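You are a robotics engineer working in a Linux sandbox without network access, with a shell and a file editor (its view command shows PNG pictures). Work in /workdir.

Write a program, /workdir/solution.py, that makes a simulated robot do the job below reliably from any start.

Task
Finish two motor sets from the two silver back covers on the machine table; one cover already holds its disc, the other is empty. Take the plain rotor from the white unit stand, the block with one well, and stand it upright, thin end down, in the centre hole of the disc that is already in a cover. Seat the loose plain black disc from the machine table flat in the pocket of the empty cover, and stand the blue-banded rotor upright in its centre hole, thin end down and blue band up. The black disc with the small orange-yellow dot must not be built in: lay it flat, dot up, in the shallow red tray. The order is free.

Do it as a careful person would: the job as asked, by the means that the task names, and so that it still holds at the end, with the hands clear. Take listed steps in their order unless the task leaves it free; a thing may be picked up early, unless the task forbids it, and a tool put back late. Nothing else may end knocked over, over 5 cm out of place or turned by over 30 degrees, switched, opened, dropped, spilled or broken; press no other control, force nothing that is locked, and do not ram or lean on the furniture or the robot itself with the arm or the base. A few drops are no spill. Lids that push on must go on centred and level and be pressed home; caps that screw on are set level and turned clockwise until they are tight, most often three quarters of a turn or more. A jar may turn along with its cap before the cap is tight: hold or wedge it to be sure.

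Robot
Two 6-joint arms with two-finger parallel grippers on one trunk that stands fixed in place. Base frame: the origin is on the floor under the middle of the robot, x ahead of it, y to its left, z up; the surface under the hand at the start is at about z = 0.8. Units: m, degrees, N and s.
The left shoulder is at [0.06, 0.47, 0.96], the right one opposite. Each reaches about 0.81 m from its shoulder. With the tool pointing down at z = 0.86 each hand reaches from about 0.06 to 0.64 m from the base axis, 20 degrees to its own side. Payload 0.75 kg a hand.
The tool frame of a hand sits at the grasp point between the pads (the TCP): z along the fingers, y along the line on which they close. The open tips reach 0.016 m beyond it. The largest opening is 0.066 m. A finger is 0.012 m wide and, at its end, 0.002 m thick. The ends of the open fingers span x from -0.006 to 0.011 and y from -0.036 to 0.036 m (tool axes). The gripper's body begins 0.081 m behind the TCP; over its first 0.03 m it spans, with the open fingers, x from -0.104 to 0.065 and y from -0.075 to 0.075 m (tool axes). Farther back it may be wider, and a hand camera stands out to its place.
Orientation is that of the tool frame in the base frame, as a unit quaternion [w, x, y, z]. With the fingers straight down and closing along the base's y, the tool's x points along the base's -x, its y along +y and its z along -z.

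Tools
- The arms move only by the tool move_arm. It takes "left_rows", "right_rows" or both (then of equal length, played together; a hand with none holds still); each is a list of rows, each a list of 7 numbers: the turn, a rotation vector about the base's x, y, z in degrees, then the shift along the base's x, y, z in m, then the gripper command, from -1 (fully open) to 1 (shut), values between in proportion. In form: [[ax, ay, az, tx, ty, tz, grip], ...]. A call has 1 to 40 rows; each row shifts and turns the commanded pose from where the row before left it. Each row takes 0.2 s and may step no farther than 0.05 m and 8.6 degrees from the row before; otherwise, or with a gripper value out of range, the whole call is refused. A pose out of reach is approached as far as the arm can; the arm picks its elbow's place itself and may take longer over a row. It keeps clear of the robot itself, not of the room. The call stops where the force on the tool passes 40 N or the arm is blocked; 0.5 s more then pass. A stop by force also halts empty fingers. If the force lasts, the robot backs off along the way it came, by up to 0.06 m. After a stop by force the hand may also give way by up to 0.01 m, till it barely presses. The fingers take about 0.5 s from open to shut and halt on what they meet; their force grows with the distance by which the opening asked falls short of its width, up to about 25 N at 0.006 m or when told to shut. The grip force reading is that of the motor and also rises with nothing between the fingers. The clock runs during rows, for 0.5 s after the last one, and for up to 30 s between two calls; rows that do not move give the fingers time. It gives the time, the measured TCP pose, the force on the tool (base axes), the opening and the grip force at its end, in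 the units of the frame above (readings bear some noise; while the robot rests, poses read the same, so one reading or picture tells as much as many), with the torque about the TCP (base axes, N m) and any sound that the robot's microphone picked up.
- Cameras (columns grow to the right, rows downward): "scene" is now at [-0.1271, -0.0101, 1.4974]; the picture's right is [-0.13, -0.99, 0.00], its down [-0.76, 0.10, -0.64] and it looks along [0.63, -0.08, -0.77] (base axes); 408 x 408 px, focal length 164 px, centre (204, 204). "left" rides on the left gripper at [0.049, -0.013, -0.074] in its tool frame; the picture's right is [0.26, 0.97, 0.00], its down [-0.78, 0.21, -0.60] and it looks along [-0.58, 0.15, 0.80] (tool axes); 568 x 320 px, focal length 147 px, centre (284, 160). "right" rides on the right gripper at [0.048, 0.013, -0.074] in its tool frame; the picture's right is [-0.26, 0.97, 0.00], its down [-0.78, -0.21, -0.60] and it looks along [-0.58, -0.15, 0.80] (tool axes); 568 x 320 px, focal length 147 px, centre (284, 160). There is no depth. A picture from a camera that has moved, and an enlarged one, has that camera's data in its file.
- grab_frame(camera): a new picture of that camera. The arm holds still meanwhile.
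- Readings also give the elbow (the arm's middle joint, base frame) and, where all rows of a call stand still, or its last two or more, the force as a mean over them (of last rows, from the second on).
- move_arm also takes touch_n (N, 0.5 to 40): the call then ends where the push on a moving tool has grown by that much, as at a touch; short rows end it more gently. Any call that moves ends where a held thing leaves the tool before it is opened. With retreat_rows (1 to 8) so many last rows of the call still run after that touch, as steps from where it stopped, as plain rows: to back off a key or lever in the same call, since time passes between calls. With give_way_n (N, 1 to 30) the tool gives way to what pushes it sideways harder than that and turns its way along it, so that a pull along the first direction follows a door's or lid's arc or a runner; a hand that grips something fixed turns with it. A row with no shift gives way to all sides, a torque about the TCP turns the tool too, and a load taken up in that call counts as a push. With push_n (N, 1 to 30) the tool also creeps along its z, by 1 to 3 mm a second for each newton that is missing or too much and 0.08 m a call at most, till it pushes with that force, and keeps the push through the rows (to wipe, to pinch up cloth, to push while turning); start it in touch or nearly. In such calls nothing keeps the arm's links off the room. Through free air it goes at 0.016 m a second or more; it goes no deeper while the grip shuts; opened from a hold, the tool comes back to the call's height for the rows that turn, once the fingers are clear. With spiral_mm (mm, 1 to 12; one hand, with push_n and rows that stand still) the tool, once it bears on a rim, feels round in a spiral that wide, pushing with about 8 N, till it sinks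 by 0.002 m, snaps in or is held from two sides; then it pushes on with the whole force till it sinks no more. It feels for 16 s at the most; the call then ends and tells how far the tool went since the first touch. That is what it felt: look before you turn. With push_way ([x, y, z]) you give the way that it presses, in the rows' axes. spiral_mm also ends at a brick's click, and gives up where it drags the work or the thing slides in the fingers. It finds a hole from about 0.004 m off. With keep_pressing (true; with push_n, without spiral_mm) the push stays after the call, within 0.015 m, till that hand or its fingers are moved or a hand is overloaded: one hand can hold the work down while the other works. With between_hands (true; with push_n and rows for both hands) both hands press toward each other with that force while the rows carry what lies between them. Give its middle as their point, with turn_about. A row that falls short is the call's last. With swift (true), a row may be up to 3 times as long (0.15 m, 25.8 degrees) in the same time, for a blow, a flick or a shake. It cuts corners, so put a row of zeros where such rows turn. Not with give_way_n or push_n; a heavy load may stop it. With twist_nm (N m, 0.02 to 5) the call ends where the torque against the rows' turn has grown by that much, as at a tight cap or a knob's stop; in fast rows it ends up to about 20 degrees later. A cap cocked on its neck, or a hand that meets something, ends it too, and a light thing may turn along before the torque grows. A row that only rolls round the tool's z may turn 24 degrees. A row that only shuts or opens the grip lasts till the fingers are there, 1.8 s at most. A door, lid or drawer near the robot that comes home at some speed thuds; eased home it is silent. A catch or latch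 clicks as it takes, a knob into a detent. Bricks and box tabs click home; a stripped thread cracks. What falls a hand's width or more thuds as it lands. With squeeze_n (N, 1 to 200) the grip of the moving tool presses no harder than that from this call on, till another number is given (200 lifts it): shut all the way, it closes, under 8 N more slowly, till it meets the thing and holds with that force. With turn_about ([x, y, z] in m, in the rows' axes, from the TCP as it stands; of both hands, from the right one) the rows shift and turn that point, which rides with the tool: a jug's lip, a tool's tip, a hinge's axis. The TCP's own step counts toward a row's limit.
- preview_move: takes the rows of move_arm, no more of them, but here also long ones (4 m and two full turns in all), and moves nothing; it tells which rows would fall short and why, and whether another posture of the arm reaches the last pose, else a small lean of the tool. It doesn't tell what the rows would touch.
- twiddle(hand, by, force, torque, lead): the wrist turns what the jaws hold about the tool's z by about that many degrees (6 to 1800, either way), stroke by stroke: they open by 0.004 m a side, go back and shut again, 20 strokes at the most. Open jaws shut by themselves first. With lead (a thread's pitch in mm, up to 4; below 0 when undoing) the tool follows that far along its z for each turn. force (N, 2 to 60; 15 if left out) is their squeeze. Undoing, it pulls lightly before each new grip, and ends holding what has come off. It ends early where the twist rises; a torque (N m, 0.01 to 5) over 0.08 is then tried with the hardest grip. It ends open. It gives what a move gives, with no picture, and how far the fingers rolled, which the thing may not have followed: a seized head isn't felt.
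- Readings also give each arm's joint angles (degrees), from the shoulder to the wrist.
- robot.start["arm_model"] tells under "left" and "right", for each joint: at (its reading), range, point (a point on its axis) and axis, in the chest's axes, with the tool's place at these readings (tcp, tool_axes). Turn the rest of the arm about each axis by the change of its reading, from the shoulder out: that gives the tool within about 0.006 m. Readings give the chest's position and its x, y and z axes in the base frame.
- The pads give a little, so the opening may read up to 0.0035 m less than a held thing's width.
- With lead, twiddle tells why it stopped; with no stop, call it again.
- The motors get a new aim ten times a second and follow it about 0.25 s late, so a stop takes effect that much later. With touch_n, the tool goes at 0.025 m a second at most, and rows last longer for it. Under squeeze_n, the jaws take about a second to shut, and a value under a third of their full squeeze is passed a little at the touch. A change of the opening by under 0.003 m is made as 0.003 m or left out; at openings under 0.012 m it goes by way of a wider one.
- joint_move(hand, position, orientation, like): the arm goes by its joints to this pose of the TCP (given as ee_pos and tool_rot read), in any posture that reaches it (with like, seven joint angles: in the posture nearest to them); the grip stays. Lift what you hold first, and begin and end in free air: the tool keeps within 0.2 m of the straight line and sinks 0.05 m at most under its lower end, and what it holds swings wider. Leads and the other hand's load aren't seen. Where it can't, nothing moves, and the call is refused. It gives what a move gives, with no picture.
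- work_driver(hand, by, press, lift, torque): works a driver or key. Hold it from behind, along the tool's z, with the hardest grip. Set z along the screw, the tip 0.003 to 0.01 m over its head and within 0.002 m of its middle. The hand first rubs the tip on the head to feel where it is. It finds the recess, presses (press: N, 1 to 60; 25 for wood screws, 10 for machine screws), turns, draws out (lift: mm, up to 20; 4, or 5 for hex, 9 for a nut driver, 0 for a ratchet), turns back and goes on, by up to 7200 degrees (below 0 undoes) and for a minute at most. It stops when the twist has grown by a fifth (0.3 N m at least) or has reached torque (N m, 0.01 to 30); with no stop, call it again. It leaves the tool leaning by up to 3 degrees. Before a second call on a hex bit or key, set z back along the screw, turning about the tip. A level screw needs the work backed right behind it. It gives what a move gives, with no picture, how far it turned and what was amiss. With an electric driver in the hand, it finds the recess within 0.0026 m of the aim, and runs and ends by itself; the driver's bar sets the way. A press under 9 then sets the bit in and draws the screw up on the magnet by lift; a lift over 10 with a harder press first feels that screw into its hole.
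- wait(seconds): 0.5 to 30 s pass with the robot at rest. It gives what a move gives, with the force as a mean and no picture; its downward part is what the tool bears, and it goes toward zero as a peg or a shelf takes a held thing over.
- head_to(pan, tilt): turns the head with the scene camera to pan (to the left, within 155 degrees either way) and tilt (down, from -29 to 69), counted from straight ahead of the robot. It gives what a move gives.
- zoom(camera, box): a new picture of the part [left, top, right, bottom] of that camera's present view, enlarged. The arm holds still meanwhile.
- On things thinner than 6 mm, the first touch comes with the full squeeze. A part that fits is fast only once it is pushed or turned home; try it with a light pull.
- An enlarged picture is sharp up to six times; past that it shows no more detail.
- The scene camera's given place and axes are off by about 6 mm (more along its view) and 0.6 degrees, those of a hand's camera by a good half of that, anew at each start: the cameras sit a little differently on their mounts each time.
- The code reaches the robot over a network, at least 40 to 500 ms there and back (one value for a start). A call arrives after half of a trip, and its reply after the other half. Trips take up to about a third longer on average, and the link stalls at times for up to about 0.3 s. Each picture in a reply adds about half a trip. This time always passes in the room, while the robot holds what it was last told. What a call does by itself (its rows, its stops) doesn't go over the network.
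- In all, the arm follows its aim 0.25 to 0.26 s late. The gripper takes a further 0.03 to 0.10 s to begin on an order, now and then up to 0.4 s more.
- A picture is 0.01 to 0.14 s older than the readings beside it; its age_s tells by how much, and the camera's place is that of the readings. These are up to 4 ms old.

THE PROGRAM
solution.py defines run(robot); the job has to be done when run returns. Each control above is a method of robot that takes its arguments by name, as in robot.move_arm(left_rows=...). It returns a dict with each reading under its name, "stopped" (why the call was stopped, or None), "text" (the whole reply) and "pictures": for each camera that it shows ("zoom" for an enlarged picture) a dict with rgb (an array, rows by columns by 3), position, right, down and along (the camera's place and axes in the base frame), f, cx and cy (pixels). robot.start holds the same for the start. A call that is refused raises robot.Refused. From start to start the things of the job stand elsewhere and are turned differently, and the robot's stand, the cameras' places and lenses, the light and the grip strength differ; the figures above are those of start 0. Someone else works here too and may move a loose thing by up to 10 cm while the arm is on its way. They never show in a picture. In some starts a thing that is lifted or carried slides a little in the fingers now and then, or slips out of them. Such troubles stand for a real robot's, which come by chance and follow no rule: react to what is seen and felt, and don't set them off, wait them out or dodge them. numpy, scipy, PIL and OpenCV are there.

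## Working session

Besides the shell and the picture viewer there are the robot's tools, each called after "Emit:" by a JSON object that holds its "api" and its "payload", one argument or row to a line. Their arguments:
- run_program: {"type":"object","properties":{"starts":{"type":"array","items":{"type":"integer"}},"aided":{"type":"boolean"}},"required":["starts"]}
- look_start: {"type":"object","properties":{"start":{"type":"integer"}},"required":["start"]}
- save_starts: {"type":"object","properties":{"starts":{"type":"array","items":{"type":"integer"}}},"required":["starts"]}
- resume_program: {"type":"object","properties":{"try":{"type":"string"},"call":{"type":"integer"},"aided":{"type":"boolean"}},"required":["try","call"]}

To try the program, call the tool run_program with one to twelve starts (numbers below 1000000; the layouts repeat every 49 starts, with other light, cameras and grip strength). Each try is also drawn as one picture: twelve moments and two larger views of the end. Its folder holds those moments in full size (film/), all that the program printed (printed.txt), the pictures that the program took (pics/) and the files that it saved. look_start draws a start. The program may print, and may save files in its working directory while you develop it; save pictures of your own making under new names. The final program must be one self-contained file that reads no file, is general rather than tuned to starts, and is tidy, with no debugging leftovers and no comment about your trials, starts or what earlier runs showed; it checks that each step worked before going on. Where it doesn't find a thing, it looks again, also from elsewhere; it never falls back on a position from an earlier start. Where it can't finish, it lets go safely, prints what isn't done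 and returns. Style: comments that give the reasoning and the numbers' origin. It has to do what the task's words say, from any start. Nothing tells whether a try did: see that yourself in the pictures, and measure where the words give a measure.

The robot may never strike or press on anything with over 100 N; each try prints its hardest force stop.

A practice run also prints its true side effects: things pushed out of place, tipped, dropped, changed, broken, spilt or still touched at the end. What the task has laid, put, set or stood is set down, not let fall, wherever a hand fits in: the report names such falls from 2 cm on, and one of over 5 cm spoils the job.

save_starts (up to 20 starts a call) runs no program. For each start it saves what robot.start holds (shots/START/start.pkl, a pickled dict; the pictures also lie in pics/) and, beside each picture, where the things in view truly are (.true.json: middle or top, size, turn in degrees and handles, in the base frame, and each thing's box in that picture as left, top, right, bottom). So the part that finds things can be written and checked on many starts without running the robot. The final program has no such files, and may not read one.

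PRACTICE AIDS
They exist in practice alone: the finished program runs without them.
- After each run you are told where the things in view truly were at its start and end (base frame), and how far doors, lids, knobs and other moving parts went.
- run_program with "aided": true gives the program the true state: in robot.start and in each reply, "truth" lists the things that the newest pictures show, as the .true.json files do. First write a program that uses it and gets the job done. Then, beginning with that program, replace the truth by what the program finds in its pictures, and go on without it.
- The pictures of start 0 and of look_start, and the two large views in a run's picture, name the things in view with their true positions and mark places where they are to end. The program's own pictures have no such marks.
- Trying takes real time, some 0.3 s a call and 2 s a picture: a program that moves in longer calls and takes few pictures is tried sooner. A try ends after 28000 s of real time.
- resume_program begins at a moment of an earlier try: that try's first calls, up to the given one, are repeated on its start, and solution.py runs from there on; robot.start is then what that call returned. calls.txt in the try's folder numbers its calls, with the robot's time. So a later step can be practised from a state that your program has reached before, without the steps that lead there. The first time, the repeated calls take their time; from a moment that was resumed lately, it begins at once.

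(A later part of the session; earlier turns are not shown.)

```bash
cd /workdir/dev; cat parts/40_belief.py parts/50_arm.py
```

```text
# ---------------------------------------------------------------- what is known, and how well

class Belief:
    """A Kalman filter over named blocks of small corrections."""

    def __init__(self):
        self.mean, self.cov, self.blocks = np.zeros(0), np.zeros((0, 0)), {}

    def reset(self, key, sigma):
        """Make a block zero, with this spread and no tie to the others."""
        if key not in self.blocks:
            self.blocks[key] = np.arange(len(sigma)) + len(self.mean)
            self.mean, self.cov = np.pad(self.mean, (0, len(sigma))), np.pad(self.cov, (0, len(sigma)))
        self.fade(key, 0, sigma)

    def fade(self, key, keep, sigma):
        """Keep this share of a block; the rest becomes unknown again, with spread sigma."""
        index = self.blocks[key]
        self.mean[index] *= keep
        self.cov[index] *= keep
        self.cov[:, index] *= keep
        self.loosen(key, np.sqrt(1 - keep ** 2) * np.asarray(sigma))

    def loosen(self, key, sigma):
        index = self.blocks[key]
        self.cov[index, index] += np.square(sigma)

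    def __getitem__(self, key):
        return self.mean[self.blocks[key]]

    def linearise(self, pose_of, keys):
        """A pose that depends on these blocks, and the Jacobian of its twist."""
        pose, jacobian = pose_of(), np.zeros((6, len(self.mean)))
        for i in np.concatenate([self.blocks[key] for key in keys]):
            self.mean[i] += 1e-5
            jacobian[:, i] = twist_between(pose, pose_of()) / 1e-5
            self.mean[i] -= 1e-5
        return pose, jacobian

    def update(self, pose_of, keys, fit):
        """Take in a fitted outline. Iterated, because the arms' errors reach several degrees."""
        before = self.mean.copy()
        for _ in range(3):
            pose, jacobian = self.linearise(pose_of, keys)
            rows = fit.rows @ jacobian
            news = fit.values - fit.rows @ twist_between(fit.pose, pose) + rows @ (self.mean - before)
            gain = np.linalg.solve(rows @ self.cov @ rows.T + np.eye(len(rows)), rows @ self.cov).T
            self.mean = before + gain @ news
        keep = np.eye(len(self.mean)) - gain @ rows
        self.cov = keep @ self.cov @ keep.T + gain @ gain.T


class Fit:
    """An outline laid on a picture's edges, starting from a pose in the camera's frame.

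    outline_at(pose) gives the rows that show; prior and spread are the expected pose and the
    covariance of its twist. Afterwards rows @ twist = values is what the edges say, in units
    of their own uncertainty, and support is the share of the outline that lies on an edge.
    """

    EDGE_NOISE = 0.8    # px; more than the grain gives, as neighbouring errors go together
    FIRM = 0.5          # a support that chance hardly gives

    def __init__(self, view, outline_at, pose, prior, spread, misfit):
        self.support, self.count, self.pose = 0.0, 0, pose
        weight = np.linalg.inv(spread + 1e-12 * np.eye(6))
        for reach in (5, 3.5, 2.5, 2, 2):
            points, pixels, normals, looks = in_picture(view, outline_at(self.pose), self.pose)
            if len(points) < 12:
                return
            offset, found = view.find_edges(pixels, normals, looks, reach)
            rates = np.einsum("nk,nkj->nj", normals, view.pixel_rates(points, self.pose[:3, 3]))
            away, step = twist_between(prior, self.pose), np.zeros(6)
            for _ in range(4):      # Cauchy weights leave out edges that belong to other things
                trust = found / (1 + ((offset - rates @ step) / (0.3 * reach)) ** 2)
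                weighted = rates.T * trust / self.EDGE_NOISE ** 2
                step = np.linalg.solve(weighted @ rates + weight, weighted @ offset - weight @ away)
            self.pose, offset = nudged(self.pose, step), offset - rates @ step
        on_edge = found & (np.abs(offset) < 1.0 + 0.15 * MM * view.f / self.pose[2, 3])
        self.support, self.count = on_edge.mean(), int(on_edge.sum())
        self.even_support = np.mean(on_edge * evened(normals))
        away = twist_between(prior, self.pose)
        self.surprise = np.sqrt(away @ weight @ away)
        # Errors that all points share: the model's own (more if it may have caught on reflections),
        # its misfit (which reads as distance, or as a lean toward the eye), the picture's centre
        # and the blur's bias (0.25 px each).
        sight, own = self.pose[:3, 3], spreads(0.1, 0.3) if self.support > self.FIRM else spreads(2, 2)
        shared = np.c_[rates * own, misfit * rates[:, :3] @ sight,
                       misfit * rates[:, 3:] @ np.cross(unit(sight), self.pose[:3, 2]),
                       0.25 * normals, np.full(len(normals), 0.25)]
        noise = np.diag(self.EDGE_NOISE ** 2 / np.maximum(trust, 1e-6)) + shared @ shared.T
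        white = np.linalg.solve(np.linalg.cholesky(noise), np.c_[rates, offset])
        basis, self.rows = np.linalg.qr(white[:, :6])
        self.values = basis.T @ white[:, 6]


def evened(normals):
    """Weights by which a long outline's ends count as much as its sides. Straight clutter
    often fits the sides, but not the ends."""
    rarity = np.einsum("ni,ij,nj->n", normals, np.linalg.inv(normals.T @ normals + np.eye(2)), normals)
    return rarity / rarity.mean()


def in_picture(view, rows, pose):
    """Camera points, pixels, pixel normals and looks of those rows that the picture shows."""
    points = apply(pose, rows[:, :3])
    pixels = view.project(points)
    along, outward = (view.project(points + 1e-4 * rows[:, k:k + 3] @ pose[:3, :3].T) - pixels
                      for k in (3, 6))
    normals = unit(along[:, ::-1] * [1, -1] + 1e-12)
    normals *= np.where((normals * outward).sum(1) < 0, -1, 1)[:, None]
    shown = view.shows(pixels) & (points[:, 2] > 0.02)
    return points[shown], pixels[shown], normals[shown], rows[shown, 9].astype(int)


def search(view, outline_at, pose, spread, tries=80):
    """Where the outline lies best, as (score, pose) with the best first.

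    All shifts in the picture that the spread allows are scored; what the spread leaves open
    besides (distance, tilt) is drawn at random, as often as it changes the outline's shape.
    """
    points = in_picture(view, outline_at(pose), pose)[0]
    if len(points) < 12:
        return []
    rates = view.pixel_rates(points, pose[:3, 3])
    mean_rate = rates.mean(0)
    shift_cov = mean_rate @ spread @ mean_rate.T + np.eye(2)
    by_shift = spread @ mean_rate.T @ np.linalg.inv(shift_cov)
    rest = spread - by_shift @ mean_rate @ spread
    values, vectors = np.linalg.eigh(rest)
    root = vectors * np.sqrt(np.maximum(values, 0))
    change = np.sqrt(((rates @ root) ** 2).sum() / len(points))     # px
    blur = 2.0 if view.f / pose[2, 3] > 2000 else 1.2               # finer than 0.5 mm a pixel?
    reach = min(3.5 * np.sqrt(np.linalg.eigvalsh(shift_cov)[1]) + 2, 160)
    draws = np.random.default_rng(0).normal(size=(int(np.clip(4 * change ** 2, 1, tries)), 6))
    draws[0] = 0
    found = []
    for draw in draws:
        guess = nudged(pose, root @ draw)
        _, pixels, normals, looks = in_picture(view, outline_at(guess), guess)
        if len(pixels) < 0.6 * len(points):
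            continue
        scores, shifts = view.score_shifts(pixels, normals, looks, reach, blur, round(blur))
        scores -= 0.004 * ((shifts @ np.linalg.inv(shift_cov)) * shifts).sum(-1)    # prefer the near
        best = np.unravel_index(scores.argmax(), scores.shape)
        found.append((scores[best], nudged(guess, by_shift @ shifts[best])))
    return sorted(found, key=lambda entry: -entry[0])


def best_fit(view, outline_at, pose, spread, misfit=Shape.misfit):
    """The best supported fit among the search's best guesses, or None."""
    fits = [Fit(view, outline_at, guess, pose, spread, misfit)
            for _, guess in search(view, outline_at, pose, spread)[:6]]
    fits = [fit for fit in fits if fit.count >= 12]
    return max(fits, key=lambda fit: fit.support - 0.004 * fit.surprise ** 2, default=None)


# ---------------------------------------------------------------- one arm

class Arm:
    """Where the tool truly is, and how to bring it somewhere in spite of the joints' friction.

    The joints read wrong by a fixed angle each (zero), the tool lies a little off even then
    (wander), and the camera sits a little off its place (mount). All three are in the belief.
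    """

    # Friction holds a joint until the command leads it by this much, either way. The
    # shoulder's grows with its torque.
    PLAY = np.array([0.14, 0.45, 0.42, 0.18, 0.24, 0.2]) * DEG
    PLAY_PER_NM = np.array([0, 0.12, 0, 0.1, 0, 0]) * DEG
    # How far a joint sinks under a load's torque, and under the arm's own, which is mostly balanced.
    GIVE_PER_NM = np.array([0, 0.38, 0.2, 0.8, 0.5, 0.5]) * DEG
    OWN_GIVE_PER_NM = np.array([0, 0.19, 0.06, 0.8, 0.45, 0]) * DEG
    # A rotor is near the payload. Above about 11.3 N m (as Chain.torques counts them) the
    # shoulder still holds and sinks, but no longer rises.
    SHOULDER_LIMIT = 10.7
    # Below this reading of the elbow, the two joints' friction (4 and 2 N m) reads as nearly 40 N.
    STRAIGHT = 46 * DEG
    # A joint that is moved at all sticks again about this far from where it should.
    SCATTER = np.array([0.06, 0.11, 0.12, 0.2, 0.2, 0.18]) * DEG
    # Spreads, from the errors that the task states: 2 to 6 degrees at the tool, most of it
    # in the roll of the forearm; 3 mm (more along its view) and 0.3 degrees at the camera.
    ZERO = np.array([1.5, 1.0, 1.2, 3.5, 1.5, 1.5]) * DEG
    WANDER, MOUNT = spreads(1.2, 0.5), spreads((3, 3, 5), 0.3)

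    def __init__(self, robot, belief, side):
        self.robot, self.belief, self.side = robot, belief, side
        self.chain = Chain(robot.start, side)
        self.keys = [(side, "zero"), (side, "wander"), (side, "mount")]
        for key, sigma in zip(self.keys, (self.ZERO, self.WANDER, self.MOUNT)):
            belief.reset(key, sigma)
        self.read_pose = self.reading(robot.start)
        self.mount = inverse(self.read_pose) @ View(robot.start["pictures"][side]).read_pose
        self.friction, self.limit = np.ones(6), self.SHOULDER_LIMIT
        self.grip, self.held, self.held_width = -1.0, None, 0.0
        self.borne = 1.0        # the share of the held thing's weight that the arm takes
        self.note(robot.start)
        self.take_over()

    def take_over(self):
        """At the start and after a stop the command counts from the measured pose, though the arm
        has already sunk: by about 0.7 of its sag, as friction bears the rest."""
        sag = twist_between(self.read_pose, self.chain.pose(self.aim(self.joints)))
        self.command, self.bias = self.read_pose, -0.7 * self.as_bias(sag)

    def as_bias(self, twist):
        """The bias of the command is a shift, and a turn in the tool's own axes."""
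        return np.r_[twist[:3], twist[3:] @ self.read_pose[:3, :3]]

    def reading(self, reply):
        w, x, y, z = reply[self.side + "_tool_rot"]
        return frame(reply[self.side + "_ee_pos"], Rotation.from_quat([x, y, z, w]).as_matrix())

    def note(self, reply):
        self.rounded = np.radians(reply[self.side + "_joint angles"])[Chain.JOINTS]
        self.opening = reply[self.side + "_gripper_width"]
        self.note_pose(self.reading(reply))

    def note_pose(self, pose):
        travel = np.linalg.norm(twist_between(self.read_pose, pose) * [1, 1, 1, 0.2, 0.2, 0.2])
        self.belief.fade(self.keys[1], np.exp(-travel / 0.25), self.WANDER)
        # The joints are reported to 0.1 degrees, which is a millimetre at the tool; the pose,
        # good to 0.1 mm and 0.07 degrees, supplies the finer part.
        rough, jacobian = self.chain.jacobian(self.rounded)
        spread = np.diag(spreads(0.1, 0.07) ** 2) / (0.03 * DEG) ** 2
        finer = jacobian.T @ np.linalg.solve(jacobian @ jacobian.T + spread, twist_between(rough, pose))
        self.joints, self.read_pose = self.rounded + finer, pose

    def tool_at(self, joints):
        return nudged(self.chain.pose(joints + self.belief[self.keys[0]]), self.belief[self.keys[1]])

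    @property
    def tool(self):
        return self.tool_at(self.joints)

    @property
    def camera_in_tool(self):
        return corrected(self.mount, self.belief[self.keys[2]])

    def in_range(self, joints, leeway=0.0):
        low, high = self.chain.roomy.T
        return ((joints > low - leeway) & (joints < high + leeway)).all()

    def joints_for(self, goal, leeway=0.0):
        """The readings at which the tool truly is at the goal, or None if there are none."""
        joints = self.chain.solve(nudged(goal, -self.belief[self.keys[1]]))
        if joints is None:
            return None
        joints = joints - self.belief[self.keys[0]]
        return joints if self.in_range(joints, leeway) else None

    def torques(self, joints, thing=None):
        thing = thing or self.held
        return self.chain.torques(joints, self.borne * thing.shape.MASS if thing else 0.0)

    def overload(self, joints, thing=None):
        """By how much the shoulder is too weak to rise here with a thing (or with what it holds)."""
        return sum(self.torques(joints, thing))[1] - self.limit

    def can_go(self, joints, onward):
        return onward[1] >= joints[1] or self.overload(joints) < 0

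    def aim(self, joints, way=0.0):
        """The command that holds the joints at these readings, or draws them along a way."""
        own, load = self.torques(joints)
        sag = self.OWN_GIVE_PER_NM * own + self.GIVE_PER_NM * load
        return joints - sag + way * self.friction * (self.PLAY + self.PLAY_PER_NM * np.abs(own + load))

    def send(self, aims):
        """Command these joint angles, a row each."""
        rows = []
        for aim in aims:
            goal = shifted(self.chain.pose(aim), self.bias[:3]) @ frame(axes=rot(self.bias[3:]))
            step = twist_between(self.command, goal)
            parts = int(max(np.linalg.norm(step[:3]) / 0.048, np.linalg.norm(step[3:]) / (8.3 * DEG))) + 1
            rows += [[*(step[3:] / parts / DEG).tolist(), *(step[:3] / parts).tolist(), self.grip]] * parts
            self.command = goal
        for first in range(0, len(rows), 40):
            reply = self.robot.move_arm(**{self.side + "_rows": rows[first:first + 40]})
            self.note(reply)
            if reply["stopped"]:
                self.take_over()
                raise Trouble(f"the {self.side} arm stopped: {reply['stopped']}")

    def follow(self, path, learn=True):
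        """Go through these joint readings.

        With the elbow nearly straight, the friction of a rising shoulder and of a bending elbow
        add up to a force reading that stops the arm. So there, in free air, the shoulder goes first.
        """
        path = np.vstack([self.joints, path])
        steps = np.diff(path, axis=0)
        both = np.flatnonzero((path[:-1, 2] < self.STRAIGHT) & (steps[:, 1] < 0) & (steps[:, 2] > 0))
        if len(both) and self.borne == 1:
            first, end = both[0], both[-1] + 2
            rising = np.where([0, 1, 0, 0, 0, 0], path[first + 1:end], path[first])
            self.drive(np.vstack([path[1:first + 1], rising]), learn)
            path[:end, 1] = self.joints[1]
            path = path[first:]
        self.drive(path[1:], learn)

    def drive(self, path, learn):
        """Each joint's command leads it by its play and its sag. At the end the lead is taken
        back, or the joint would creep on. What is still missing then corrects the lead."""
        path = np.vstack([self.joints, path])
        ways = np.tanh(np.diff(path, axis=0) / (0.01 * DEG))
        aims = [self.aim(joints, way) for joints, way in zip(path[1:], ways)]
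        self.send([self.aim(path[0], 0.8 * ways[0]), *aims, aims[-1], self.aim(path[-1])])
        short = (path[-1] - self.joints) * np.abs(ways[-1])
        if short[1] < -1.5 * DEG and self.overload(self.joints) > -1.5:     # it stalls sooner than thought
            self.limit += min(0, self.overload(self.joints) - 0.4)
        elif learn:
            if np.abs(path[-1] - path[0]).max() < 2 * DEG:  # the sag is unchanged, so doubt the friction too
                play = np.abs(aims[-1] - self.aim(path[-1])) + 0.1 * DEG
                self.friction = np.clip(self.friction + 0.25 * ways[-1] * short / play, 0.7, 1.4)
                short = 0.6 * short
            self.bias = self.bias + self.as_bias(self.chain.jacobian(self.joints)[1] @ (0.7 * short))
            self.bias = np.clip(self.bias, -spreads((25, 25, 45), 6), spreads(25, 6))

    def miss(self, joints, part, goal):
        """What a part (a frame in the tool) lacks of a goal, as a twist, and its Jacobian.

        Discs and rotors are round, so a turn about the part's z does not count as a miss.
        """
        tool, jacobian = self.tool_at(joints), self.chain.jacobian(joints + self.belief[self.keys[0]])[1]
        pose = tool @ part
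        jacobian[:3] += np.cross(jacobian[3:].T, pose[:3, 3] - tool[:3, 3]).T
        return np.r_[goal[:3, 3] - pose[:3, 3], np.cross(pose[:3, 2], goal[:3, 2])], jacobian

    def step_by(self, chosen, error, jacobian, tolerance):
        """The step of some joints that best removes an error, and what it is expected to leave."""
        error, rates = error / tolerance, jacobian * chosen / tolerance[:, None]
        step = np.linalg.solve(rates.T @ rates + np.eye(6) / (3 * DEG) ** 2, rates.T @ error)
        return step, ((error - rates @ step) ** 2).sum() + ((rates * self.SCATTER) ** 2).sum()

    def line(self, part, goal, step=10 * MM, tolerance=spreads(0.1, (0.1, 0.1, 3)), learn=True):
        """Bring a part straight to a goal. Where the shoulder cannot rise, the hand swings
        round the part's axis, which lets the elbow do the lifting."""
        start = self.tool @ part
        twist = self.miss(self.joints, part, goal)[0]
        count = int(max(np.linalg.norm(twist[:3]) / step, np.linalg.norm(twist[3:]) / (3 * DEG))) + 1
        path = [self.joints]
        for k in range(count):
            waypoint = nudged(start, twist * (k + 1) / count)
            for chosen in (1, 1, 1, 1, 1, 1), (1, 0, 1, 1, 1, 1):
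                joints = path[-1]
                for _ in range(3):
                    joints = joints + self.step_by(chosen, *self.miss(joints, part, waypoint), tolerance)[0]
                if self.can_go(path[-1], joints):
                    break
            if not self.in_range(joints, 10 * DEG):
                raise Trouble(f"the {self.side} arm does not reach")
            path.append(joints)
        self.follow(path[1:], learn)

    def shift(self, shift, **options):
        part = upright_at(self.tool)
        self.line(part, shifted(self.tool @ part, shift), **options)

    def drag(self, shift):
        """Slide the held thing over the table, which bears most of its weight."""
        self.borne = 0.3
        try:
            self.shift(shift, step=5 * MM, learn=False)
        finally:
            self.borne = 1.0

    def edge_toward(self, part, goal, tolerance):
        """A small move, by those joints whose help is worth more than their scatter."""
        miss = self.miss(self.joints, part, goal)
        options = [self.step_by(chosen, *miss, tolerance) for chosen in itertools.product((0, 1), repeat=6)][1:]
        ends = (self.joints + step for step, _ in sorted(options, key=lambda option: option[1]))
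        self.follow([next(end for end in ends if self.can_go(self.joints, end))])

    def settle(self, part, goal, tolerance, tries=6):
        """Correct until a part is within the tolerance of its goal; whether it is."""
        for count in range(tries + 1):
            error = self.miss(self.joints, part, goal)[0] / tolerance
            if max(np.hypot(*error[:2]), np.abs(error[2:]).max()) < 1:
                return True
            if count < tries:
                self.edge_toward(part, goal, tolerance)
        return False

    def arc(self, part):
        """How a part moves for each unit that the shoulder alone raises it."""
        rates = self.miss(self.joints, part, self.tool)[1][:3, 1]
        return rates / rates[2]

    def dip(self, part, goal):
        """Lower a part to a goal's height by the shoulder alone, on its known arc.

        Two joints never break free together, and the part would stray by 2 mm on the way.
        """
        error, jacobian = self.miss(self.joints, part, goal)
        self.follow([self.joints + np.eye(6)[1] * max(error[2] / jacobian[2, 1], 0.1 * DEG)], learn=False)

    def set_jaws(self, opening):
        """Open to a width, or shut with 0. The command is linear from 66 mm to nothing."""
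        self.grip = float(np.clip(1 - opening / (33 * MM), -1, 1))
        self.send([self.aim(self.joints)] * 4)
```

```bash
cd /workdir/dev; cat parts/60_world.py
```

```text
# ---------------------------------------------------------------- seeing the things

class Thing:
    """A part with its pose: on the table, in a hand (holder), or in a cover or the tray (host).

    It moves with its holder or host. Its correction is in its own axes.
    """

    def __init__(self, belief, name, shape):
        self.belief, self.name, self.bare_shape = belief, name, shape
        self.family = next(kind for kind in (Disc, Cover, Rotor, Stand, Tray) if issubclass(shape, kind))
        self.base = self.holder = self.host = self.last_pose = None
        self.is_seated = False      # a disc that is known to lie flat in its cover's pocket
        self.is_shy = False         # a hand's camera has found it where the head did not
        self.wrong = []             # places where it was believed to be and could not be had
        self.surprise = 0.0         # how far from the belief it was last seen, in standard deviations

    def put(self, pose, sigma, holder=None, host=None):
        self.holder, self.host, self.is_shy = holder, host, False
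        self.base = inverse(self.carrier_pose) @ pose
        self.belief.reset(self.name, sigma)

    @property
    def in_cover(self):
        return self.host is not None and self.host.family is Cover

    @property
    def shape(self):
        return SeatedDisc if is_disc(self) and self.in_cover else self.bare_shape

    @property
    def is_known(self):
        return self.base is not None

    @property
    def local(self):
        return corrected(self.base, self.belief[self.name])

    @property
    def keys(self):
        carrier = self.holder or self.host
        return [self.name] + (carrier.keys if carrier else [])

    @property
    def carrier_pose(self):
        return self.holder.tool if self.holder else self.host.pose if self.host else np.eye(4)

    @property
    def pose(self):
        return self.carrier_pose @ self.local

    @property
    def place(self):
        return self.pose[:3, 3]

    @property
    def lowest(self):
        return apply(self.pose, self.shape.surface())[:, 2].min()

    def sliding(self, shift_mm, turn_degrees):
        """Spread of a move over the table, in the thing's axes."""
        upward = np.abs(self.pose[2, :3]).round()
        return spreads(shift_mm * (1 - upward), turn_degrees * upward)


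def is_disc(thing):
    return thing.family is Disc


def is_lying(thing, pose):
    return not is_disc(thing) and abs(pose[2, 2]) < 0.5


class Eye:
    """A camera; it takes enlarged pictures of given places."""

    def __init__(self, robot, belief, arm, arms):
        self.robot, self.belief, self.arm, self.arms_in_view = robot, belief, arm, [arm] if arm else arms
        self.name = arm.side if arm else "scene"
        self.whole = View(robot.start["pictures"][self.name])
        self.keys = arm.keys if arm else ["scene"]
        if not arm:
            belief.reset("scene", spreads((6, 6, 10), 0.6))     # as the task states

    @property
    def pose(self):
        if self.arm:
            return self.arm.tool @ self.arm.camera_in_tool
        return corrected(self.whole.read_pose, self.belief["scene"])

    def bounds(self, points):
        """Corners of the part of the whole picture in which these points lie."""
        pixels = np.clip(self.whole.project(apply(inverse(self.pose), points)), 0, self.whole.size)
        return pixels.min(0), pixels.max(0)

    def zoom(self, corner, size):
        picture = self.robot.zoom(camera=self.name, box=np.r_[corner, corner + size].tolist())["pictures"]["zoom"]
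        if self.arm:        # it may have crept on since its last reading
            self.arm.note_pose(View(picture).read_pose @ inverse(self.arm.mount))
        return picture

    def masked(self, view):
        """The view with those fingers marked that are nearer than what they hold."""
        view.hidden[:] = 0
        for arm in self.arms_in_view:
            tool = inverse(self.pose) @ arm.tool
            for finger in Gripper.on_both(Gripper.HULL, arm.opening):
                if np.linalg.norm(apply(tool, finger).mean(0)) < np.linalg.norm(tool[:3, 3]):
                    hull = cv2.convexHull(np.rint(view.project(apply(tool, finger))).astype(np.int32))
                    cv2.fillConvexPoly(view.hidden, hull, 1)
                    cv2.polylines(view.hidden, [hull], True, 1, thickness=9)
        return view

    def close_up(self, points, margin):
        """The points with a margin (px of the whole picture), enlarged six times at the most."""
        low, high = self.bounds(points)
        size = self.whole.size * np.clip(((high - low + 2 * margin) / self.whole.size).max(), 1 / 6, 1)
        return self.masked(View(self.zoom(np.clip((low + high - size) / 2, 0, self.whole.size - size), size)))

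    def panorama(self, points):
        """Enlarged tiles joined to one picture; each is scaled to the whole picture's exposure."""
        size = self.whole.size // (4 if self.arm else 6)
        low, high = self.bounds(points)
        counts = np.clip(np.ceil((high - low) / size), 1, self.whole.size // size).astype(int)
        first = np.clip((low + high - counts * size) // 2, 0, self.whole.size - counts * size).astype(int)
        whole = self.robot.grab_frame(camera=self.name)["pictures"][self.name]["rgb"]
        corners = [first + size * [i, j] for j in range(counts[1]) for i in range(counts[0])]
        tiles = [self.zoom(corner, size) for corner in corners]
        parts = [tile["rgb"] * whole[v:v + size[1], u:u + size[0]].mean() / tile["rgb"].mean()
                 for tile, (u, v) in zip(tiles, corners)]
        rows = [np.hstack(parts[k:k + counts[0]]) for k in range(0, len(parts), counts[0])]
        return self.masked(View({**tiles[0], "rgb": np.vstack(rows).astype(np.float32)}))


class World:
    """The arms, the cameras and the things, and all looking."""

    # The part of the table that is searched: what the hands can reach, in cells of 12 cm.
    CELLS = np.array(list(itertools.product(np.arange(0.27, 0.8, 0.12), np.arange(-0.48, 0.49, 0.12), [0])))

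    def __init__(self, robot):
        self.belief = belief = Belief()
        self.arms = [Arm(robot, belief, side) for side in ("right", "left")]
        self.eyes = {arm: Eye(robot, belief, arm, self.arms) for arm in [None] + self.arms}
        self.measured, self.front = set(), self.find_front(self.eyes[None].whole)
        self.things = [Thing(belief, name, shape) for name, shape in (
            ("stand", Stand), ("tray", Tray), ("filled cover", Cover), ("empty cover", EmptyCover),
            ("built-in disc", Disc), ("plain disc", Disc), ("dotted disc", Disc),
            ("blue-banded rotor", BlueRotor), ("plain rotor", Rotor))]
        (self.stand, self.tray, self.filled_cover, self.empty_cover, self.built_in_disc,
         self.plain_disc, self.dotted_disc, self.blue_rotor, self.plain_rotor) = self.things
        self.built_in_disc.is_seated = True

    @staticmethod
    def find_front(view):
        """The x of the table's near edge: where the head's picture grows brighter all across."""
        xs, ys = np.meshgrid(np.arange(0.17, 0.4, 2 * MM), np.arange(-0.25, 0.25, 0.01), indexing="ij")
        points = apply(inverse(view.read_pose), np.stack([xs, ys, 0 * xs + TABLE_Z], -1))
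        brightness = sample(view.rgb, view.project(points)).mean(2)
        steps = np.median(brightness[10:] - brightness[:-10], axis=1)
        return xs[5:-5, 0][steps > 0.8 * steps.max()].mean()

    def known(self, *left_out):
        return [thing for thing in self.things if thing.is_known and thing not in left_out]

    def with_contents(self, thing):
        return [thing] + [part for part in self.things if part.host is thing]

    def lose(self, thing):
        """Its place is no longer known. It may only be hidden, so the arms keep off where it stood."""
        for part in reversed(self.with_contents(thing)):
            if is_disc(part):       # it may lie over the bearing
                self.empty_cover.bare_shape = Cover
            if part.holder:
                part.holder.held = None
            part.last_pose = None if part.holder or part.is_shy else part.pose
            part.base = part.holder = part.host = None

    def doubt(self, thing):
        """Give up a thing's place, and trust that place less in later searches."""
        thing.wrong.append(thing.place)
        self.lose(thing)

    @staticmethod
    def seat(disc, cover):
        """Note that a disc lies flat in a pocket, somewhere within its play."""
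        disc.is_seated, cover.bare_shape = True, Cover
        disc.put(cover.pose @ Cover.seat, spreads((1.5, 1.5, 0.2), (0.1, 0.1, 0)), host=cover)

    def screens(self, thing):
        """The neighbours that may hide part of a thing."""
        return [(inverse(other.pose) @ thing.pose, other.shape.cylinders) for other in self.known(thing)
                if len(other.shape.cylinders) and np.linalg.norm(other.place - thing.place) < 0.25]

    def expect(self, eye, thing):
        """The thing's pose before a camera: as a function of the belief, its blocks, and its spread."""
        def pose_of():
            return inverse(eye.pose) @ thing.pose
        keys = list(dict.fromkeys(eye.keys + thing.keys))
        jacobian = self.belief.linearise(pose_of, keys)[1]
        return pose_of, keys, jacobian @ self.belief.cov @ jacobian.T

    def match(self, view, eye, thing):
        """The thing's outline fitted near where it is believed to be, or None if it is not there."""
        pose_of, _, spread = self.expect(eye, thing)
        screens = self.screens(thing)
        fit = best_fit(view, lambda pose: thing.shape.edges(pose, screens), pose_of(), spread, thing.shape.misfit)
        # Lying, a bare rotor mirrors the table, so that its flanks may not show at all.
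        least = 0.33 if thing is self.plain_rotor and is_lying(thing, thing.pose) else Fit.FIRM
        return fit if fit and fit.support > least and fit.surprise < 5.5 else None

    def measure(self, view, eye, thing):
        fit = self.match(view, eye, thing)
        if fit:
            self.belief.update(*self.expect(eye, thing)[:2], fit)
            thing.surprise = fit.surprise
        return fit

    def sweep(self, view, eye, thing):
        """Poses on the table at which the picture looks like a thing, the likeliest first."""
        shape, peaks, poses = thing.shape, [], []
        above = view.from_above(eye.pose, self.CELLS.min(0) - 0.18, self.CELLS.max(0) + 0.18, 0.85 * MM)
        for cell, yaw in itertools.product(self.CELLS, shape.yaws):
            pose = inverse(above.read_pose) @ frame(cell, rot(yaw * UP)) @ shape.resting
            _, pixels, normals, looks = in_picture(above, shape.edges(pose)[::2], pose)
            if len(pixels) > 12:
                per_metre = above.f / pose[2, 3]
                scores, shifts = above.score_shifts(pixels, normals, looks, 0.062 * per_metre, 1.2, 2, evened(normals))
                is_peak = (scores > 0.2) & (scores == cv2.dilate(scores, np.ones((21, 21))))
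                peaks += [(score, pose, shift / per_metre) for score, shift in zip(scores[is_peak], shifts[is_peak])]
        twins = [inverse(other.pose) for other in self.known(thing) if other.family is thing.family]
        for _, pose, shift in sorted(peaks, key=lambda peak: -peak[0])[:3000]:
            pose = above.read_pose @ shifted(pose, np.r_[shift, 0])
            if (len(poses) < 12 and pose[0, 3] > self.front - 15 * MM
                    and all(np.linalg.norm((pose - other) @ [0, 0, 0.03, 1]) > 0.02 for other in poses)
                    and all(shape.gap((into @ pose)[None, :3, 3]) > 5 * MM for into in twins)
                    and shape.has_colour(view, inverse(eye.pose) @ pose)):
                poses.append(pose)
        return poses

    def in_view(self, arm, thing, view=None):
        """The outline points of a thing and its contents that a camera should see, in its frame."""
        eye, points = self.eyes[arm], []
        view = view or eye.masked(eye.whole)
        for part in self.with_contents(thing):
            pose = inverse(eye.pose) @ part.pose
            points.append(in_picture(view, part.shape.edges(pose, self.screens(part)), pose)[0])
        return np.vstack(points)

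    def look(self, arm, thing):
        """Measure a thing with a hand's camera, or the head's; whether it shows where it should.

        What a hand holds is measured in the same picture, which ties the two together best.
        So is what a cover holds, which shows that the cover is there as well as its outline does.
        """
        eye, points = self.eyes[arm], self.in_view(arm, thing)
        if len(points) < 20:
            return False
        pose_of, _, spread = self.expect(eye, thing)
        rates = eye.whole.pixel_rates(points, pose_of()[:3, 3])
        margin = 3 + 3 * np.sqrt(np.einsum("nki,ij,nkj->nk", rates, spread, rates).max())
        view = eye.close_up(apply(eye.pose, points), margin)
        shows = any([self.measure(view, eye, part) for part in self.with_contents(thing)])
        for load in self.known(thing):
            if load.holder and len(self.in_view(arm, load, view)) > 0.6 * len(self.in_view(arm, load)):
                self.measure(view, eye, load)
        return shows

    def confirm(self, arm, thing):
        """Look at a thing that may have shifted. False if it is out of the camera's view.

        A wider second look comes before giving it up. So it does if a held thing has moved at all
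        clearly: it has then mostly moved much farther than the first fit dared to follow.
        """
        if len(self.in_view(arm, thing)) < 20:
            return False
        shows = False
        for width in (1, 5):
            if thing.holder:    # the pads fix it across the jaws; it can slide and swing between them
                self.belief.loosen(thing.name, width * spreads((1.5, 0.15, 1.5), (0.8, 2.5, 0)))
            else:
                self.belief.loosen(thing.name, width * thing.sliding(1.5, 1.5))
            shows = self.look(arm, thing) or shows
            if shows and (width > 1 or not thing.holder or thing.surprise < 1.5):
                return True
        if not thing.holder:
            self.doubt(thing)
        elif thing.family is Rotor:
            self.find_in_hand(arm)
        raise Trouble(f"the {self.eyes[arm].name} camera does not show the {thing.name} where it should be")

    def find_in_hand(self, arm):
        """Search with both cameras for a rotor that has slid or swung far in the fingers.

        The opening tells which of its steps they hold. It has swung toward hanging, or its foot
        has dragged. If no camera shows it, the least change is supposed.
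        """
        rotor, before, sigma = arm.held, arm.held.pose, spreads((5, 0.5, 5), (1.5, 6, 0))
        hanging = angle_about([0, 1, 0], rotor.local[:3, 2], arm.tool[2, :3])
        swings = np.arange(min(0, hanging) // (15 * DEG) - 1, max(0, hanging) // (15 * DEG) + 3) * 15 * DEG
        guesses = sorted((arm.tool @ frame(Gripper.PAD, rot([0, swing, 0]) @ rotor.local[:3, :3]) @ frame(-height * UP)
                          for swing in swings for height in Rotor.heights_for(arm.opening)),
                         key=lambda guess: np.linalg.norm((guess - before) @ Rotor.foot[:, 3]))
        points = np.vstack([apply(guess, Rotor.surface()) for guess in guesses])
        views = [(eye.close_up(points, 3), eye) for eye in (self.eyes[None], self.eyes[arm])]

        def support(guess):
            rotor.put(guess, sigma, arm)
            return sum(fit.support - 0.01 * fit.surprise ** 2 for view in views if (fit := self.match(*view, rotor)))

        rotor.put(max(guesses, key=support), sigma, arm)
        arm.held_width = arm.opening
        for view in views:
            self.measure(*view, rotor)

    def look_round(self, arm, count, *left_out):
        """Measure the things nearest to a hand. They are its landmarks and its obstacles."""
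        near = sorted((thing for thing in self.known(self.tray, *left_out) if not (thing.holder or thing.host)),
                      key=lambda thing: np.linalg.norm(thing.place - arm.tool[:3, 3]))
        for thing in near:
            if count and self.look(arm, thing):
                count -= 1

    def measure_fingers(self, arm):
        """Find the camera's true place on the hand from where it sees the fingertips, once."""
        def pose_of():
            return inverse(arm.camera_in_tool)
        if arm in self.measured:
            return
        rows, eye, keys = Gripper.outline(arm.opening), self.eyes[arm], arm.keys[2:]
        view = eye.close_up(apply(arm.tool, rows[:, :3]), 10)
        view.hidden[:] = 0
        pose, jacobian = self.belief.linearise(pose_of, keys)
        for width in (1, 2):
            fit = best_fit(view, lambda _: rows, pose, width ** 2 * jacobian @ self.belief.cov @ jacobian.T)
            if fit and fit.support > 0.8:
                self.belief.update(pose_of, keys, fit)
                self.measured.add(arm)
                return

    def is_free(self, thing, pose, least):
        """Whether a disc or rotor at this pose would be at least so far from the other things."""
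        return thing.family not in (Disc, Rotor) or all(
            other.shape.gap(apply(inverse(other.pose) @ pose, thing.shape.surface())).min() > least
            for other in self.known(thing))

    def is_itself(self, view, thing, pose):
        """Tell look-alikes apart by their colour, the dot, the band, and the disc in the cover."""
        if not thing.shape.has_colour(view, pose, self.screens(thing)):
            return False
        if thing in (self.plain_disc, self.dotted_disc):    # the dot is a fiftieth of the face
            return (view.share("yellow", apply(pose, Disc.spots)) > 0.006) == (thing is self.dotted_disc)
        if thing is self.plain_rotor:
            return not BlueRotor.has_colour(view, pose)
        if thing is self.filled_cover and thing.last_pose is None:
            return view.share("black", apply(pose @ Cover.seat, Disc.spots)) > 0.35
        return True

    def whereabouts(self, view, eye, thing):
        """Groups of guesses for a missing thing: (pose, host, how far it may slide, whether it may slope).

        A thing that has fallen may lie on another, and aslant. That is the last thing to suppose.
        """
        def raised(pose, height):
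            """Nearer to the camera, on the same line of sight."""
            sight = (eye.pose - pose)[:3, 3]
            return shifted(pose, sight * height / sight[2])

        covers = [cover for cover in (self.filled_cover, self.empty_cover) if cover.is_known]
        stands = [self.stand] if self.stand.is_known else []
        if thing.family is Rotor:
            yield [(cover.pose @ Rotor.on_foot, cover, 0.7, False) for cover in covers]
            yield [(stand.pose @ Stand.seat, None, 8, False) for stand in stands]
        swept = [(pose, None) for pose in self.sweep(view, eye, thing)]
        if is_disc(thing) and self.tray.is_known:
            swept = [(raised(pose, Tray.FLOOR), self.tray) if Tray.holds(inverse(self.tray.pose) @ pose)
                     else (pose, None) for pose, _ in swept]
        yield [(pose, host, 8, False) for pose, host in swept if self.is_free(thing, pose, -8 * MM)]
        if thing.family not in (Disc, Rotor):
            return
        yield [(raised(pose, Stand.TOP), None, 8, False) for (pose, _), stand in itertools.product(swept, stands)
               if np.hypot(*(raised(pose, Stand.TOP) - stand.pose)[:2, 3]) < 1.3 * Stand.HALF]
        if is_disc(thing):
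            yield [(shifted(cover.pose @ Cover.seat, 5 * MM * UP), cover, 8, True) for cover in covers]
        else:       # with its foot only in the disc, a rotor leans by 17 degrees
            yield [(cover.pose @ frame(Cover.FLOOR * UP, rot(axis * 17 * DEG)) @ Rotor.on_foot, cover, 3, True)
                   for cover in covers for axis in circle(10)]
        yield [(raised(pose, height * MM), host, 8, True) for pose, host in swept for height in (8, 24, 40)]

    def find(self, view, eye, thing):
        """Search a picture for a thing whose place is not known."""
        def suppose(pose, host, play, slopes):
            thing.put(pose, spreads(0.3, 0.2), host=host)
            self.belief.loosen(thing.name, thing.sliding(play, 0.75 * play))
            if slopes:
                self.belief.loosen(thing.name, spreads(4 if host else 8, (8, 8, 0)))

        def is_mistaken(twin, place):
            """A disc may lie on a seated one, but then not on the same line of sight."""
            if twin.is_seated:
                return np.linalg.norm(np.cross(twin.place - place, unit(place - eye.pose[:3, 3]))) < 8 * MM
            return np.linalg.norm(twin.place - place) < 0.035

        def credit(fit, slopes):
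            """The support, less what chance adds to an outline that may slope, and less for each
            time that the place has proved wrong. In a coarse or cut view clutter fits too."""
            pose = eye.pose @ fit.pose
            place = pose[:3, 3]
            rows = thing.shape.edges(fit.pose, self.screens(thing))
            whole = max(len(rows), 0.75 * len(thing.shape.edges(fit.pose)))
            if (fit.pose[2, 3] / view.f > 1.4 * MM or len(in_picture(view, rows, fit.pose)[0]) < 0.8 * whole
                    or not self.is_itself(view, thing, fit.pose)
                    or is_lying(thing, pose) and not self.is_free(thing, pose, -12 * MM)
                    or any(is_mistaken(other, place) for other in self.known(thing) if other.family is thing.family)):
                return 0.0
            wrong = sum(np.linalg.norm(place - other) < 0.04 for other in thing.wrong)
            return fit.even_support - 0.07 * slopes - 0.04 * wrong

        found, most = [], 0.0
        for group in self.whereabouts(view, eye, thing):
            for guess in group:
                suppose(*guess)
                fit = self.match(view, eye, thing)
                if fit and (worth := credit(fit, guess[3])) > 0.45:
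                    away = 0 if thing.last_pose is None else np.linalg.norm((guess[0] - thing.last_pose)[:3, 3])
                    found.append((worth - 0.01 * fit.surprise ** 2 - away, guess, fit))
                    most = max(most, worth)
            thing.base = thing.host = None
            if most > thing.shape.sure:
                break
        if found:
            _, (*guess, slopes), fit = max(found, key=lambda entry: entry[0])
            suppose(*guess, slopes)
            if not thing.in_cover:      # the guess is from this same picture, so it is no knowledge
                self.belief.loosen(thing.name, thing.sliding(100, 30))
            self.belief.update(*self.expect(eye, thing)[:2], fit)
            if slopes:      # one view does not settle that
                self.belief.loosen(thing.name, spreads(4, (5, 5, 0)))
            thing.is_shy = eye.arm is not None

    def survey(self, arm=None, recheck=True):
        """Search the table from the head or from a hand for what is missing. With recheck, each
        thing is first looked for at its last place, unless its neighbours hide most of it."""
        eye = self.eyes[arm]
        view = eye.panorama(np.vstack([self.CELLS + (x, 0, TABLE_Z) for x in (-0.05, 0.2)]))    # for what stands out
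        for thing in self.things if recheck else ():
            if thing.is_known and thing.shape is not SeatedDisc:
                pose = inverse(eye.pose) @ thing.pose
                is_bare = len(thing.shape.edges(pose, self.screens(thing))) > 0.6 * len(thing.shape.edges(pose))
                if not thing.in_cover:
                    self.belief.loosen(thing.name, thing.sliding(2, 2))
                if not self.measure(view, eye, thing) and is_bare and not thing.is_shy:
                    self.lose(thing)
        for thing in self.things:
            if not (thing.is_known or thing.is_seated):
                self.find(view, eye, thing)
            for disc, cover in (self.built_in_disc, self.filled_cover), (self.plain_disc, self.empty_cover):
                if thing is cover and cover.is_known and disc.is_seated and not disc.is_known:
                    self.seat(disc, cover)      # it stays there, though its rotor may hide it
                    self.measure(view, eye, disc)
```

```bash
cd /workdir/dev; cat parts/70_plans.py
```

```text
# ---------------------------------------------------------------- choosing grips and ways

HEADINGS = [rot(angle * DEG * UP) for angle in range(0, 360, 15)]
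ROLLS = [rot(angle * DEG * UP) for angle in (0, -12, 12)]   # round a lying rotor, till a fingertip meets the table
RIM_BELOW_TIPS = 2.5 * MM   # a gripped disc stands out this far below the fingertips


def opening_for(thing):
    """Discs need the whole opening; a rotor gets 7 mm a side, which fits between neighbours."""
    return 66 * MM if is_disc(thing) else 2 * Rotor.RADIUS + 14 * MM


def grips_of(thing):
    """Tool poses in a thing's frame, the jaws along its y, each with a penalty in mm of room."""
    grips = []
    if is_disc(thing):
        for lean in (5, 15, 25, 35, 45):    # leaning reaches farther, but holds less of the rim
            axes = attitude(0, lean * DEG)
            lowest = axes @ [Gripper.TIP_X[1], 0, Gripper.TIP]
            contact = axes @ [(1.2 + lean / 15) * MM, 0, Gripper.TIP]
            place = -contact[0], 0, RIM_BELOW_TIPS - Disc.THICKNESS - lowest[2]
            grips.append((frame(place, axes), 0.15 * abs(lean - 12)))
        return grips
    # A rotor is held at its centre of mass, 5 mm up the body. At about 50 degrees of lean the
    # camera sees the foot and the hole, and the hand's body clears the rotor's top.
    for lean in (40, 45, 50, 55, 60, 65, 75, 90, 110):
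        axes = attitude(0, lean * DEG)
        grips.append((frame(5 * MM * UP - axes @ Gripper.PAD, axes), 0.1 * abs(lean - 48) + 0.25 * max(0, lean - 55)))
    return grips


def way_out(thing, pose, tool):
    """The shift that takes the open fingers just clear of a thing."""
    if is_disc(thing):
        return 15 * MM * UP
    return 42 * MM * UP if is_lying(thing, pose) else -52 * MM * tool[:3, 2]


class Berth:
    """Where a thing is to be set down: poses whose places count from an anchor, if there is one."""

    def __init__(self, anchor, poses, touching=(), rise=35 * MM):
        self.anchor, self.poses, self.touching, self.rise = anchor, poses, touching, rise

    def pose(self, choice, height=0.0):
        return shifted(choice, (self.anchor.place if self.anchor else 0) + height * UP)


class Planner:
    """Picks hands, grips and ways by the room that they leave."""

    AMPLE, LEAST = 15 * MM, -2 * MM     # a neighbour that is nudged by 2 mm comes to no harm
    POOR, DETOUR = -3, 5                # a merit at which a detour is weighed, and what that costs

    def __init__(self, world):
        self.world, self.tried = world, collections.Counter()

    def room(self, arm, joints, opening, load=None, touching=(), floor=0.0):
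        """The least gap between the arm and the things. load is (thing, its pose in the tool).

        Fingers and load may touch the things named. Unknown things on the table (racks, a scale)
        are flat, so a floor above the table keeps the arm off them.
        """
        tool, (_, axis_points, _) = arm.tool_at(joints), arm.chain.forward(joints)
        shares = np.linspace(0, 1, 7)[:, None]
        links = np.vstack([axis_points[2] + shares * (axis_points[4] - axis_points[2]),
                           apply(tool, np.outer([-0.15, -0.18], UP))])
        body = np.vstack([np.c_[apply(tool, Gripper.BODY[:, :3]), Gripper.BODY[:, 3]],
                          np.c_[links, np.full(len(links), 42 * MM)]])
        hand = Gripper.fingers(opening)
        if load:
            hand = np.vstack([hand, apply(load[1], load[0].shape.surface())])
        hand = apply(tool, hand)
        gaps = [(body[:, 2] - body[:, 3]).min() - TABLE_Z - 22 * MM, hand[:, 2].min() - floor]
        for thing in self.world.things:
            pose = thing.pose if thing.is_known else thing.last_pose
            if pose is None or (load and thing is load[0]):
                continue
            into = inverse(pose)
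            gaps.append((thing.shape.gap(apply(into, body[:, :3])) - body[:, 3]).min())
            if thing not in touching and np.linalg.norm((pose - tool)[:3, 3]) < 0.3:
                gaps.append(thing.shape.gap(apply(into, hand)).min())
        return min(gaps)

    @staticmethod
    def strain(joints, tool):
        """What counts against a posture (in mm of room): a straight wrist, a straight elbow (its
        friction then reads as a force that stops the arm), long rolls, and a hand that points
        back from beyond the parts, where the machine's controls are."""
        _, _, elbow, roll, bend, spin = np.abs(joints) / DEG
        return (9 * max(0, 2 - elbow / 24) + 8 * max(0, 1.8 - bend / 20) + roll / 35 + spin / 60
                + 10 * max(0, -tool[0, 2]))

    def blindness(self, arm, joints, tool):
        """The same for a rotor's insertion, which the head has to see from the side and past the forearm."""
        head, points = self.world.eyes[None].pose[:3, 3], arm.chain.forward(joints)[1]
        sight = unit(tool[:3, 3] - head)
        sideways = abs(np.sin(bearing(sight) - bearing(tool[:3, 0])))
        past = np.linalg.norm(np.cross(np.linspace(points[2], points[4], 7) - head, sight), axis=1).min()
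        return 15 * max(0, 0.8 - sideways) + 6 * max(0, 1 - past / 0.15)

    def way_in(self, arm, thing, pose, grip):
        """A lying rotor that is too far out to be lifted is first drawn in over the table.

        Gives the shoulder's overload after the best such shift, and the shift.
        """
        options, load = [], (thing, inverse(grip))
        for angle in 0, 30, -30, 60, -60:
            for shift in np.outer(np.arange(0, 0.17, 0.015), -rot(angle * DEG * UP)[:, 0]):
                joints = arm.joints_for(shifted(pose @ grip, shift), 10 * DEG)
                if joints is None:
                    break
                room = self.room(arm, joints, 2 * Rotor.RADIUS, load)
                if not shift.any():
                    least = min(4 * MM, room - 2 * MM)      # it may lie against something already
                elif room < least or pose[0, 3] + shift[0] < self.world.front + 60 * MM:
                    break
                options.append((arm.overload(joints, thing), shift))
                if options[-1][0] < -0.5:
                    break
        return min(options, default=(np.inf, 0 * UP),
                   key=lambda option: max(option[0], -0.5) + 3 * np.abs(option[1]).sum())

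    def merit(self, arm, thing, pose, grip, rise, touching, taking):
        """Room at a grip on a thing in this pose (mm), less the strain of the posture."""
        tool = pose @ grip
        out = way_out(thing, pose, tool)
        postures = [arm.joints_for(shifted(tool, shift)) for shift in (0, out, rise * UP)]
        if any(joints is None for joints in postures):
            return -np.inf
        load = None if taking else (thing, inverse(grip))
        room = self.room(arm, postures[0], opening_for(thing), load, (thing, *touching))
        if room < self.LEAST:
            return -np.inf
        overload, strain = arm.overload(postures[0], thing), max(self.strain(joints, tool) for joints in postures)
        if is_lying(thing, pose):
            if taking and overload > -0.5:
                overload, shift = self.way_in(arm, thing, pose, grip)
                strain += 20 * np.linalg.norm(shift) + 15 * max(0, overload - 0.3)
        elif overload > -0.3:       # to swing round the thing the hand must be aslant
            aslant = np.cross(unit((tool[:3, 3] - arm.chain.shoulder) * [1, 1, 0]), tool[:3, 2])[2]
            strain += 30 * max(0, 0.4 - abs(aslant))
        if not (taking or is_disc(thing) or is_lying(thing, pose)):
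            strain += self.blindness(arm, postures[0], tool)
        return min(room, self.AMPLE) / MM - strain - 3 * max(0, overload + 0.5) - 6 * max(0, overload - 1.5)

    def best_stance(self, arm, thing, pose, grip):
        """The turn about the thing's own axis from which it is best taken: (merit, turn)."""
        turns = zip(ROLLS, (0, 4, 4)) if is_lying(thing, pose) else zip(HEADINGS, itertools.repeat(0))
        return max(((self.merit(arm, thing, pose @ frame(axes=turn), grip, 45 * MM, (), True) - penalty, frame(axes=turn))
                    for turn, penalty in turns), key=lambda option: option[0])

    def best_choice(self, arm, thing, grip, berth):
        """The pose of a berth that is best reached with a grip: (merit, pose)."""
        return max(((self.merit(arm, thing, berth.pose(choice), grip, berth.rise, berth.touching, False), choice)
                    for choice in berth.poses), key=lambda option: option[0], default=(-np.inf, None))

    def plan(self, thing, berth):
        """The best (arm, grip, stance) to take a thing with, and a spare berth if it is better
        laid there first and taken anew. None if no hand can take it.

        The harder end of a way counts most, and a grip that has failed before counts less.
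        """
        grips = grips_of(thing)
        hands = [(arm, number) for arm in self.world.arms for number in range(len(grips))]

        def best_hand(takings, settings):
            return max(((0.7 * min(takings[hand], settings[hand]) + 0.15 * (takings[hand] + settings[hand])
                         - grips[hand[1]][1] - 2 * self.tried[thing, hand], hand) for hand in hands),
                       key=lambda option: option[0])

        def takings_at(pose, which=hands):
            return {hand: self.best_stance(hand[0], thing, pose, grips[hand[1]][0])[0] if hand in which else -np.inf
                    for hand in hands}

        def settings_at(place, which=hands):
            return {hand: self.best_choice(hand[0], thing, grips[hand[1]][0], place)[0] if hand in which else -np.inf
                    for hand in hands}

        takings, settings = takings_at(thing.pose), settings_at(berth)
        (merit, hand), spare = best_hand(takings, settings), None
        if merit < self.POOR:
            can_take, can_set = ([hand for hand in hands if merits[hand] > -np.inf] for merits in (takings, settings))
            for place in self.spare_berths(thing):
                first, first_hand = best_hand(takings, settings_at(place, can_take))
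                if first - self.DETOUR > merit:
                    second = best_hand(takings_at(place.poses[0], can_set), settings)[0]
                    if min(first, second) - self.DETOUR > merit:
                        merit, hand, spare = min(first, second) - self.DETOUR, first_hand, place
        if merit == -np.inf:
            return None
        self.tried[thing, hand] += 1
        arm, grip = hand[0], grips[hand[1]][0]
        return (arm, grip, self.best_stance(arm, thing, thing.pose, grip)[1]), spare

    def pointer(self, places, touching):
        """The arm and the tool's axes with which the fingertips best reach all these places."""
        options = []
        for arm, turn, lean in itertools.product(self.world.arms, HEADINGS, (5, 20, 35)):
            axes = turn @ attitude(0, lean * DEG)
            postures = [arm.joints_for(frame(place, axes) @ inverse(Gripper.POINT)) for place in places]
            if all(joints is not None for joints in postures):
                room = min(self.AMPLE, *(self.room(arm, joints, 0, touching=touching) for joints in postures))
                if room > self.LEAST:
                    options.append((room / MM - self.strain(postures[0], axes) - 0.1 * lean, (arm, axes)))
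        if not options:
            raise Trouble("no fingertip gets there")
        return max(options, key=lambda option: option[0])[1]

    def spare_berths(self, thing):
        """Free places on the near part of the table, between the arms. A disc's turn is left open."""
        world = self.world
        for place in itertools.product(world.front + np.array([0.07, 0.11]), np.arange(-0.2, 0.21, 0.08), [0]):
            poses = [frame(place, turn) @ thing.family.resting for turn in HEADINGS[::2]]
            for choices in [poses] if is_disc(thing) else [[pose] for pose in poses]:
                if (world.is_free(thing, choices[0], 15 * MM)
                        and apply(choices[0], thing.shape.surface())[:, 0].min() > world.front):
                    yield Berth(None, choices)

    def rise_to_clear(self, thing):
        """How far a held thing has to go straight up to be free of the table and its neighbours."""
        for rise in np.arange(0, 80, 5) * MM:
            if (thing.lowest + rise > TABLE_Z + 35 * MM
                    and self.world.is_free(thing, shifted(thing.pose, rise * UP), 15 * MM)):
                break
        return rise

    def free_room(self, arm, joints, floor=10 * MM):
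        """The room on a way. A load stays over the table, in case it slips."""
        if not arm.held:
            return self.room(arm, joints, arm.opening, floor=TABLE_Z + floor)
        return min(self.room(arm, joints, arm.opening, (arm.held, arm.held.local), floor=TABLE_Z + floor),
                   arm.tool_at(joints)[0, 3] - self.world.front - 10 * MM)

    def relieve(self, arm):
        """Draw a load in with wrist and elbow until the shoulder can lift it."""
        steps = np.array([(0, 0, *step, 0) for step in itertools.product((-1, 0, 1), (-4, 0, 4), (-3, 0, 3))]) * DEG
        path, least = [arm.joints], min(self.free_room(arm, arm.joints, 25 * MM), 15 * MM) - 2 * MM
        while arm.overload(path[-1]) > -0.2:
            now = arm.overload(path[-1])
            lighter = (joints for joints in sorted(path[-1] + steps, key=arm.overload)
                       if arm.overload(joints) < now - 0.01 and arm.in_range(joints, 3 * DEG))
            onward = next((joints for joints in lighter if self.free_room(arm, joints, 25 * MM) > least), None)
            if onward is None:
                break
            path.append(onward)
        if len(path) > 1:
            arm.follow(path[1:])

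    def travel(self, arm, goal):
        """Go by the joints, raising the shoulder at either end no more than the way needs."""
        if arm.held:
            self.relieve(arm)
        start, end = arm.joints, arm.joints_for(goal, 10 * DEG)
        if end is None:
            raise Trouble(f"the {arm.side} arm does not reach")
        ends = np.array([arm.tool[:3, 3], goal[:3, 3]])
        at_ends = np.array([self.free_room(arm, start), self.free_room(arm, end)])
        shoulder, best = np.eye(6)[1] * DEG, (-np.inf, None)
        for first, last in sorted(itertools.product((0, 3, 6, 10, 15, 22, 30), repeat=2), key=sum):
            corners, path, spare = [start, start - first * shoulder, end - last * shoulder, end], [start], np.inf
            for a, b in zip(corners, corners[1:]):      # rows of 4 degrees a joint, 2 at the arm's root
                count = int(np.ceil(np.abs((b - a) / [2, 2, 2.5, 4, 4, 5]).max() / DEG))
                path += [a + (b - a) * (k + 1) / count for k in range(count)]
            for before, joints in zip(path, path[1:]):  # 25 mm to spare, or less close to an end that has less
                away = np.linalg.norm(ends - arm.tool_at(joints)[:3, 3], axis=1)
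                spare = min(spare, self.free_room(arm, joints) - min(25 * MM, *(at_ends + 0.25 * away - 3 * MM)),
                            np.inf if arm.can_go(before, joints) else -14 * MM)
                if spare < best[0]:
                    break
            best = max(best, (spare, path[1:]), key=lambda option: option[0])
            if spare >= 0:
                break
        if best[0] < -15 * MM:
            raise Trouble(f"the {arm.side} arm has no clear way")
        arm.follow(best[1])
```

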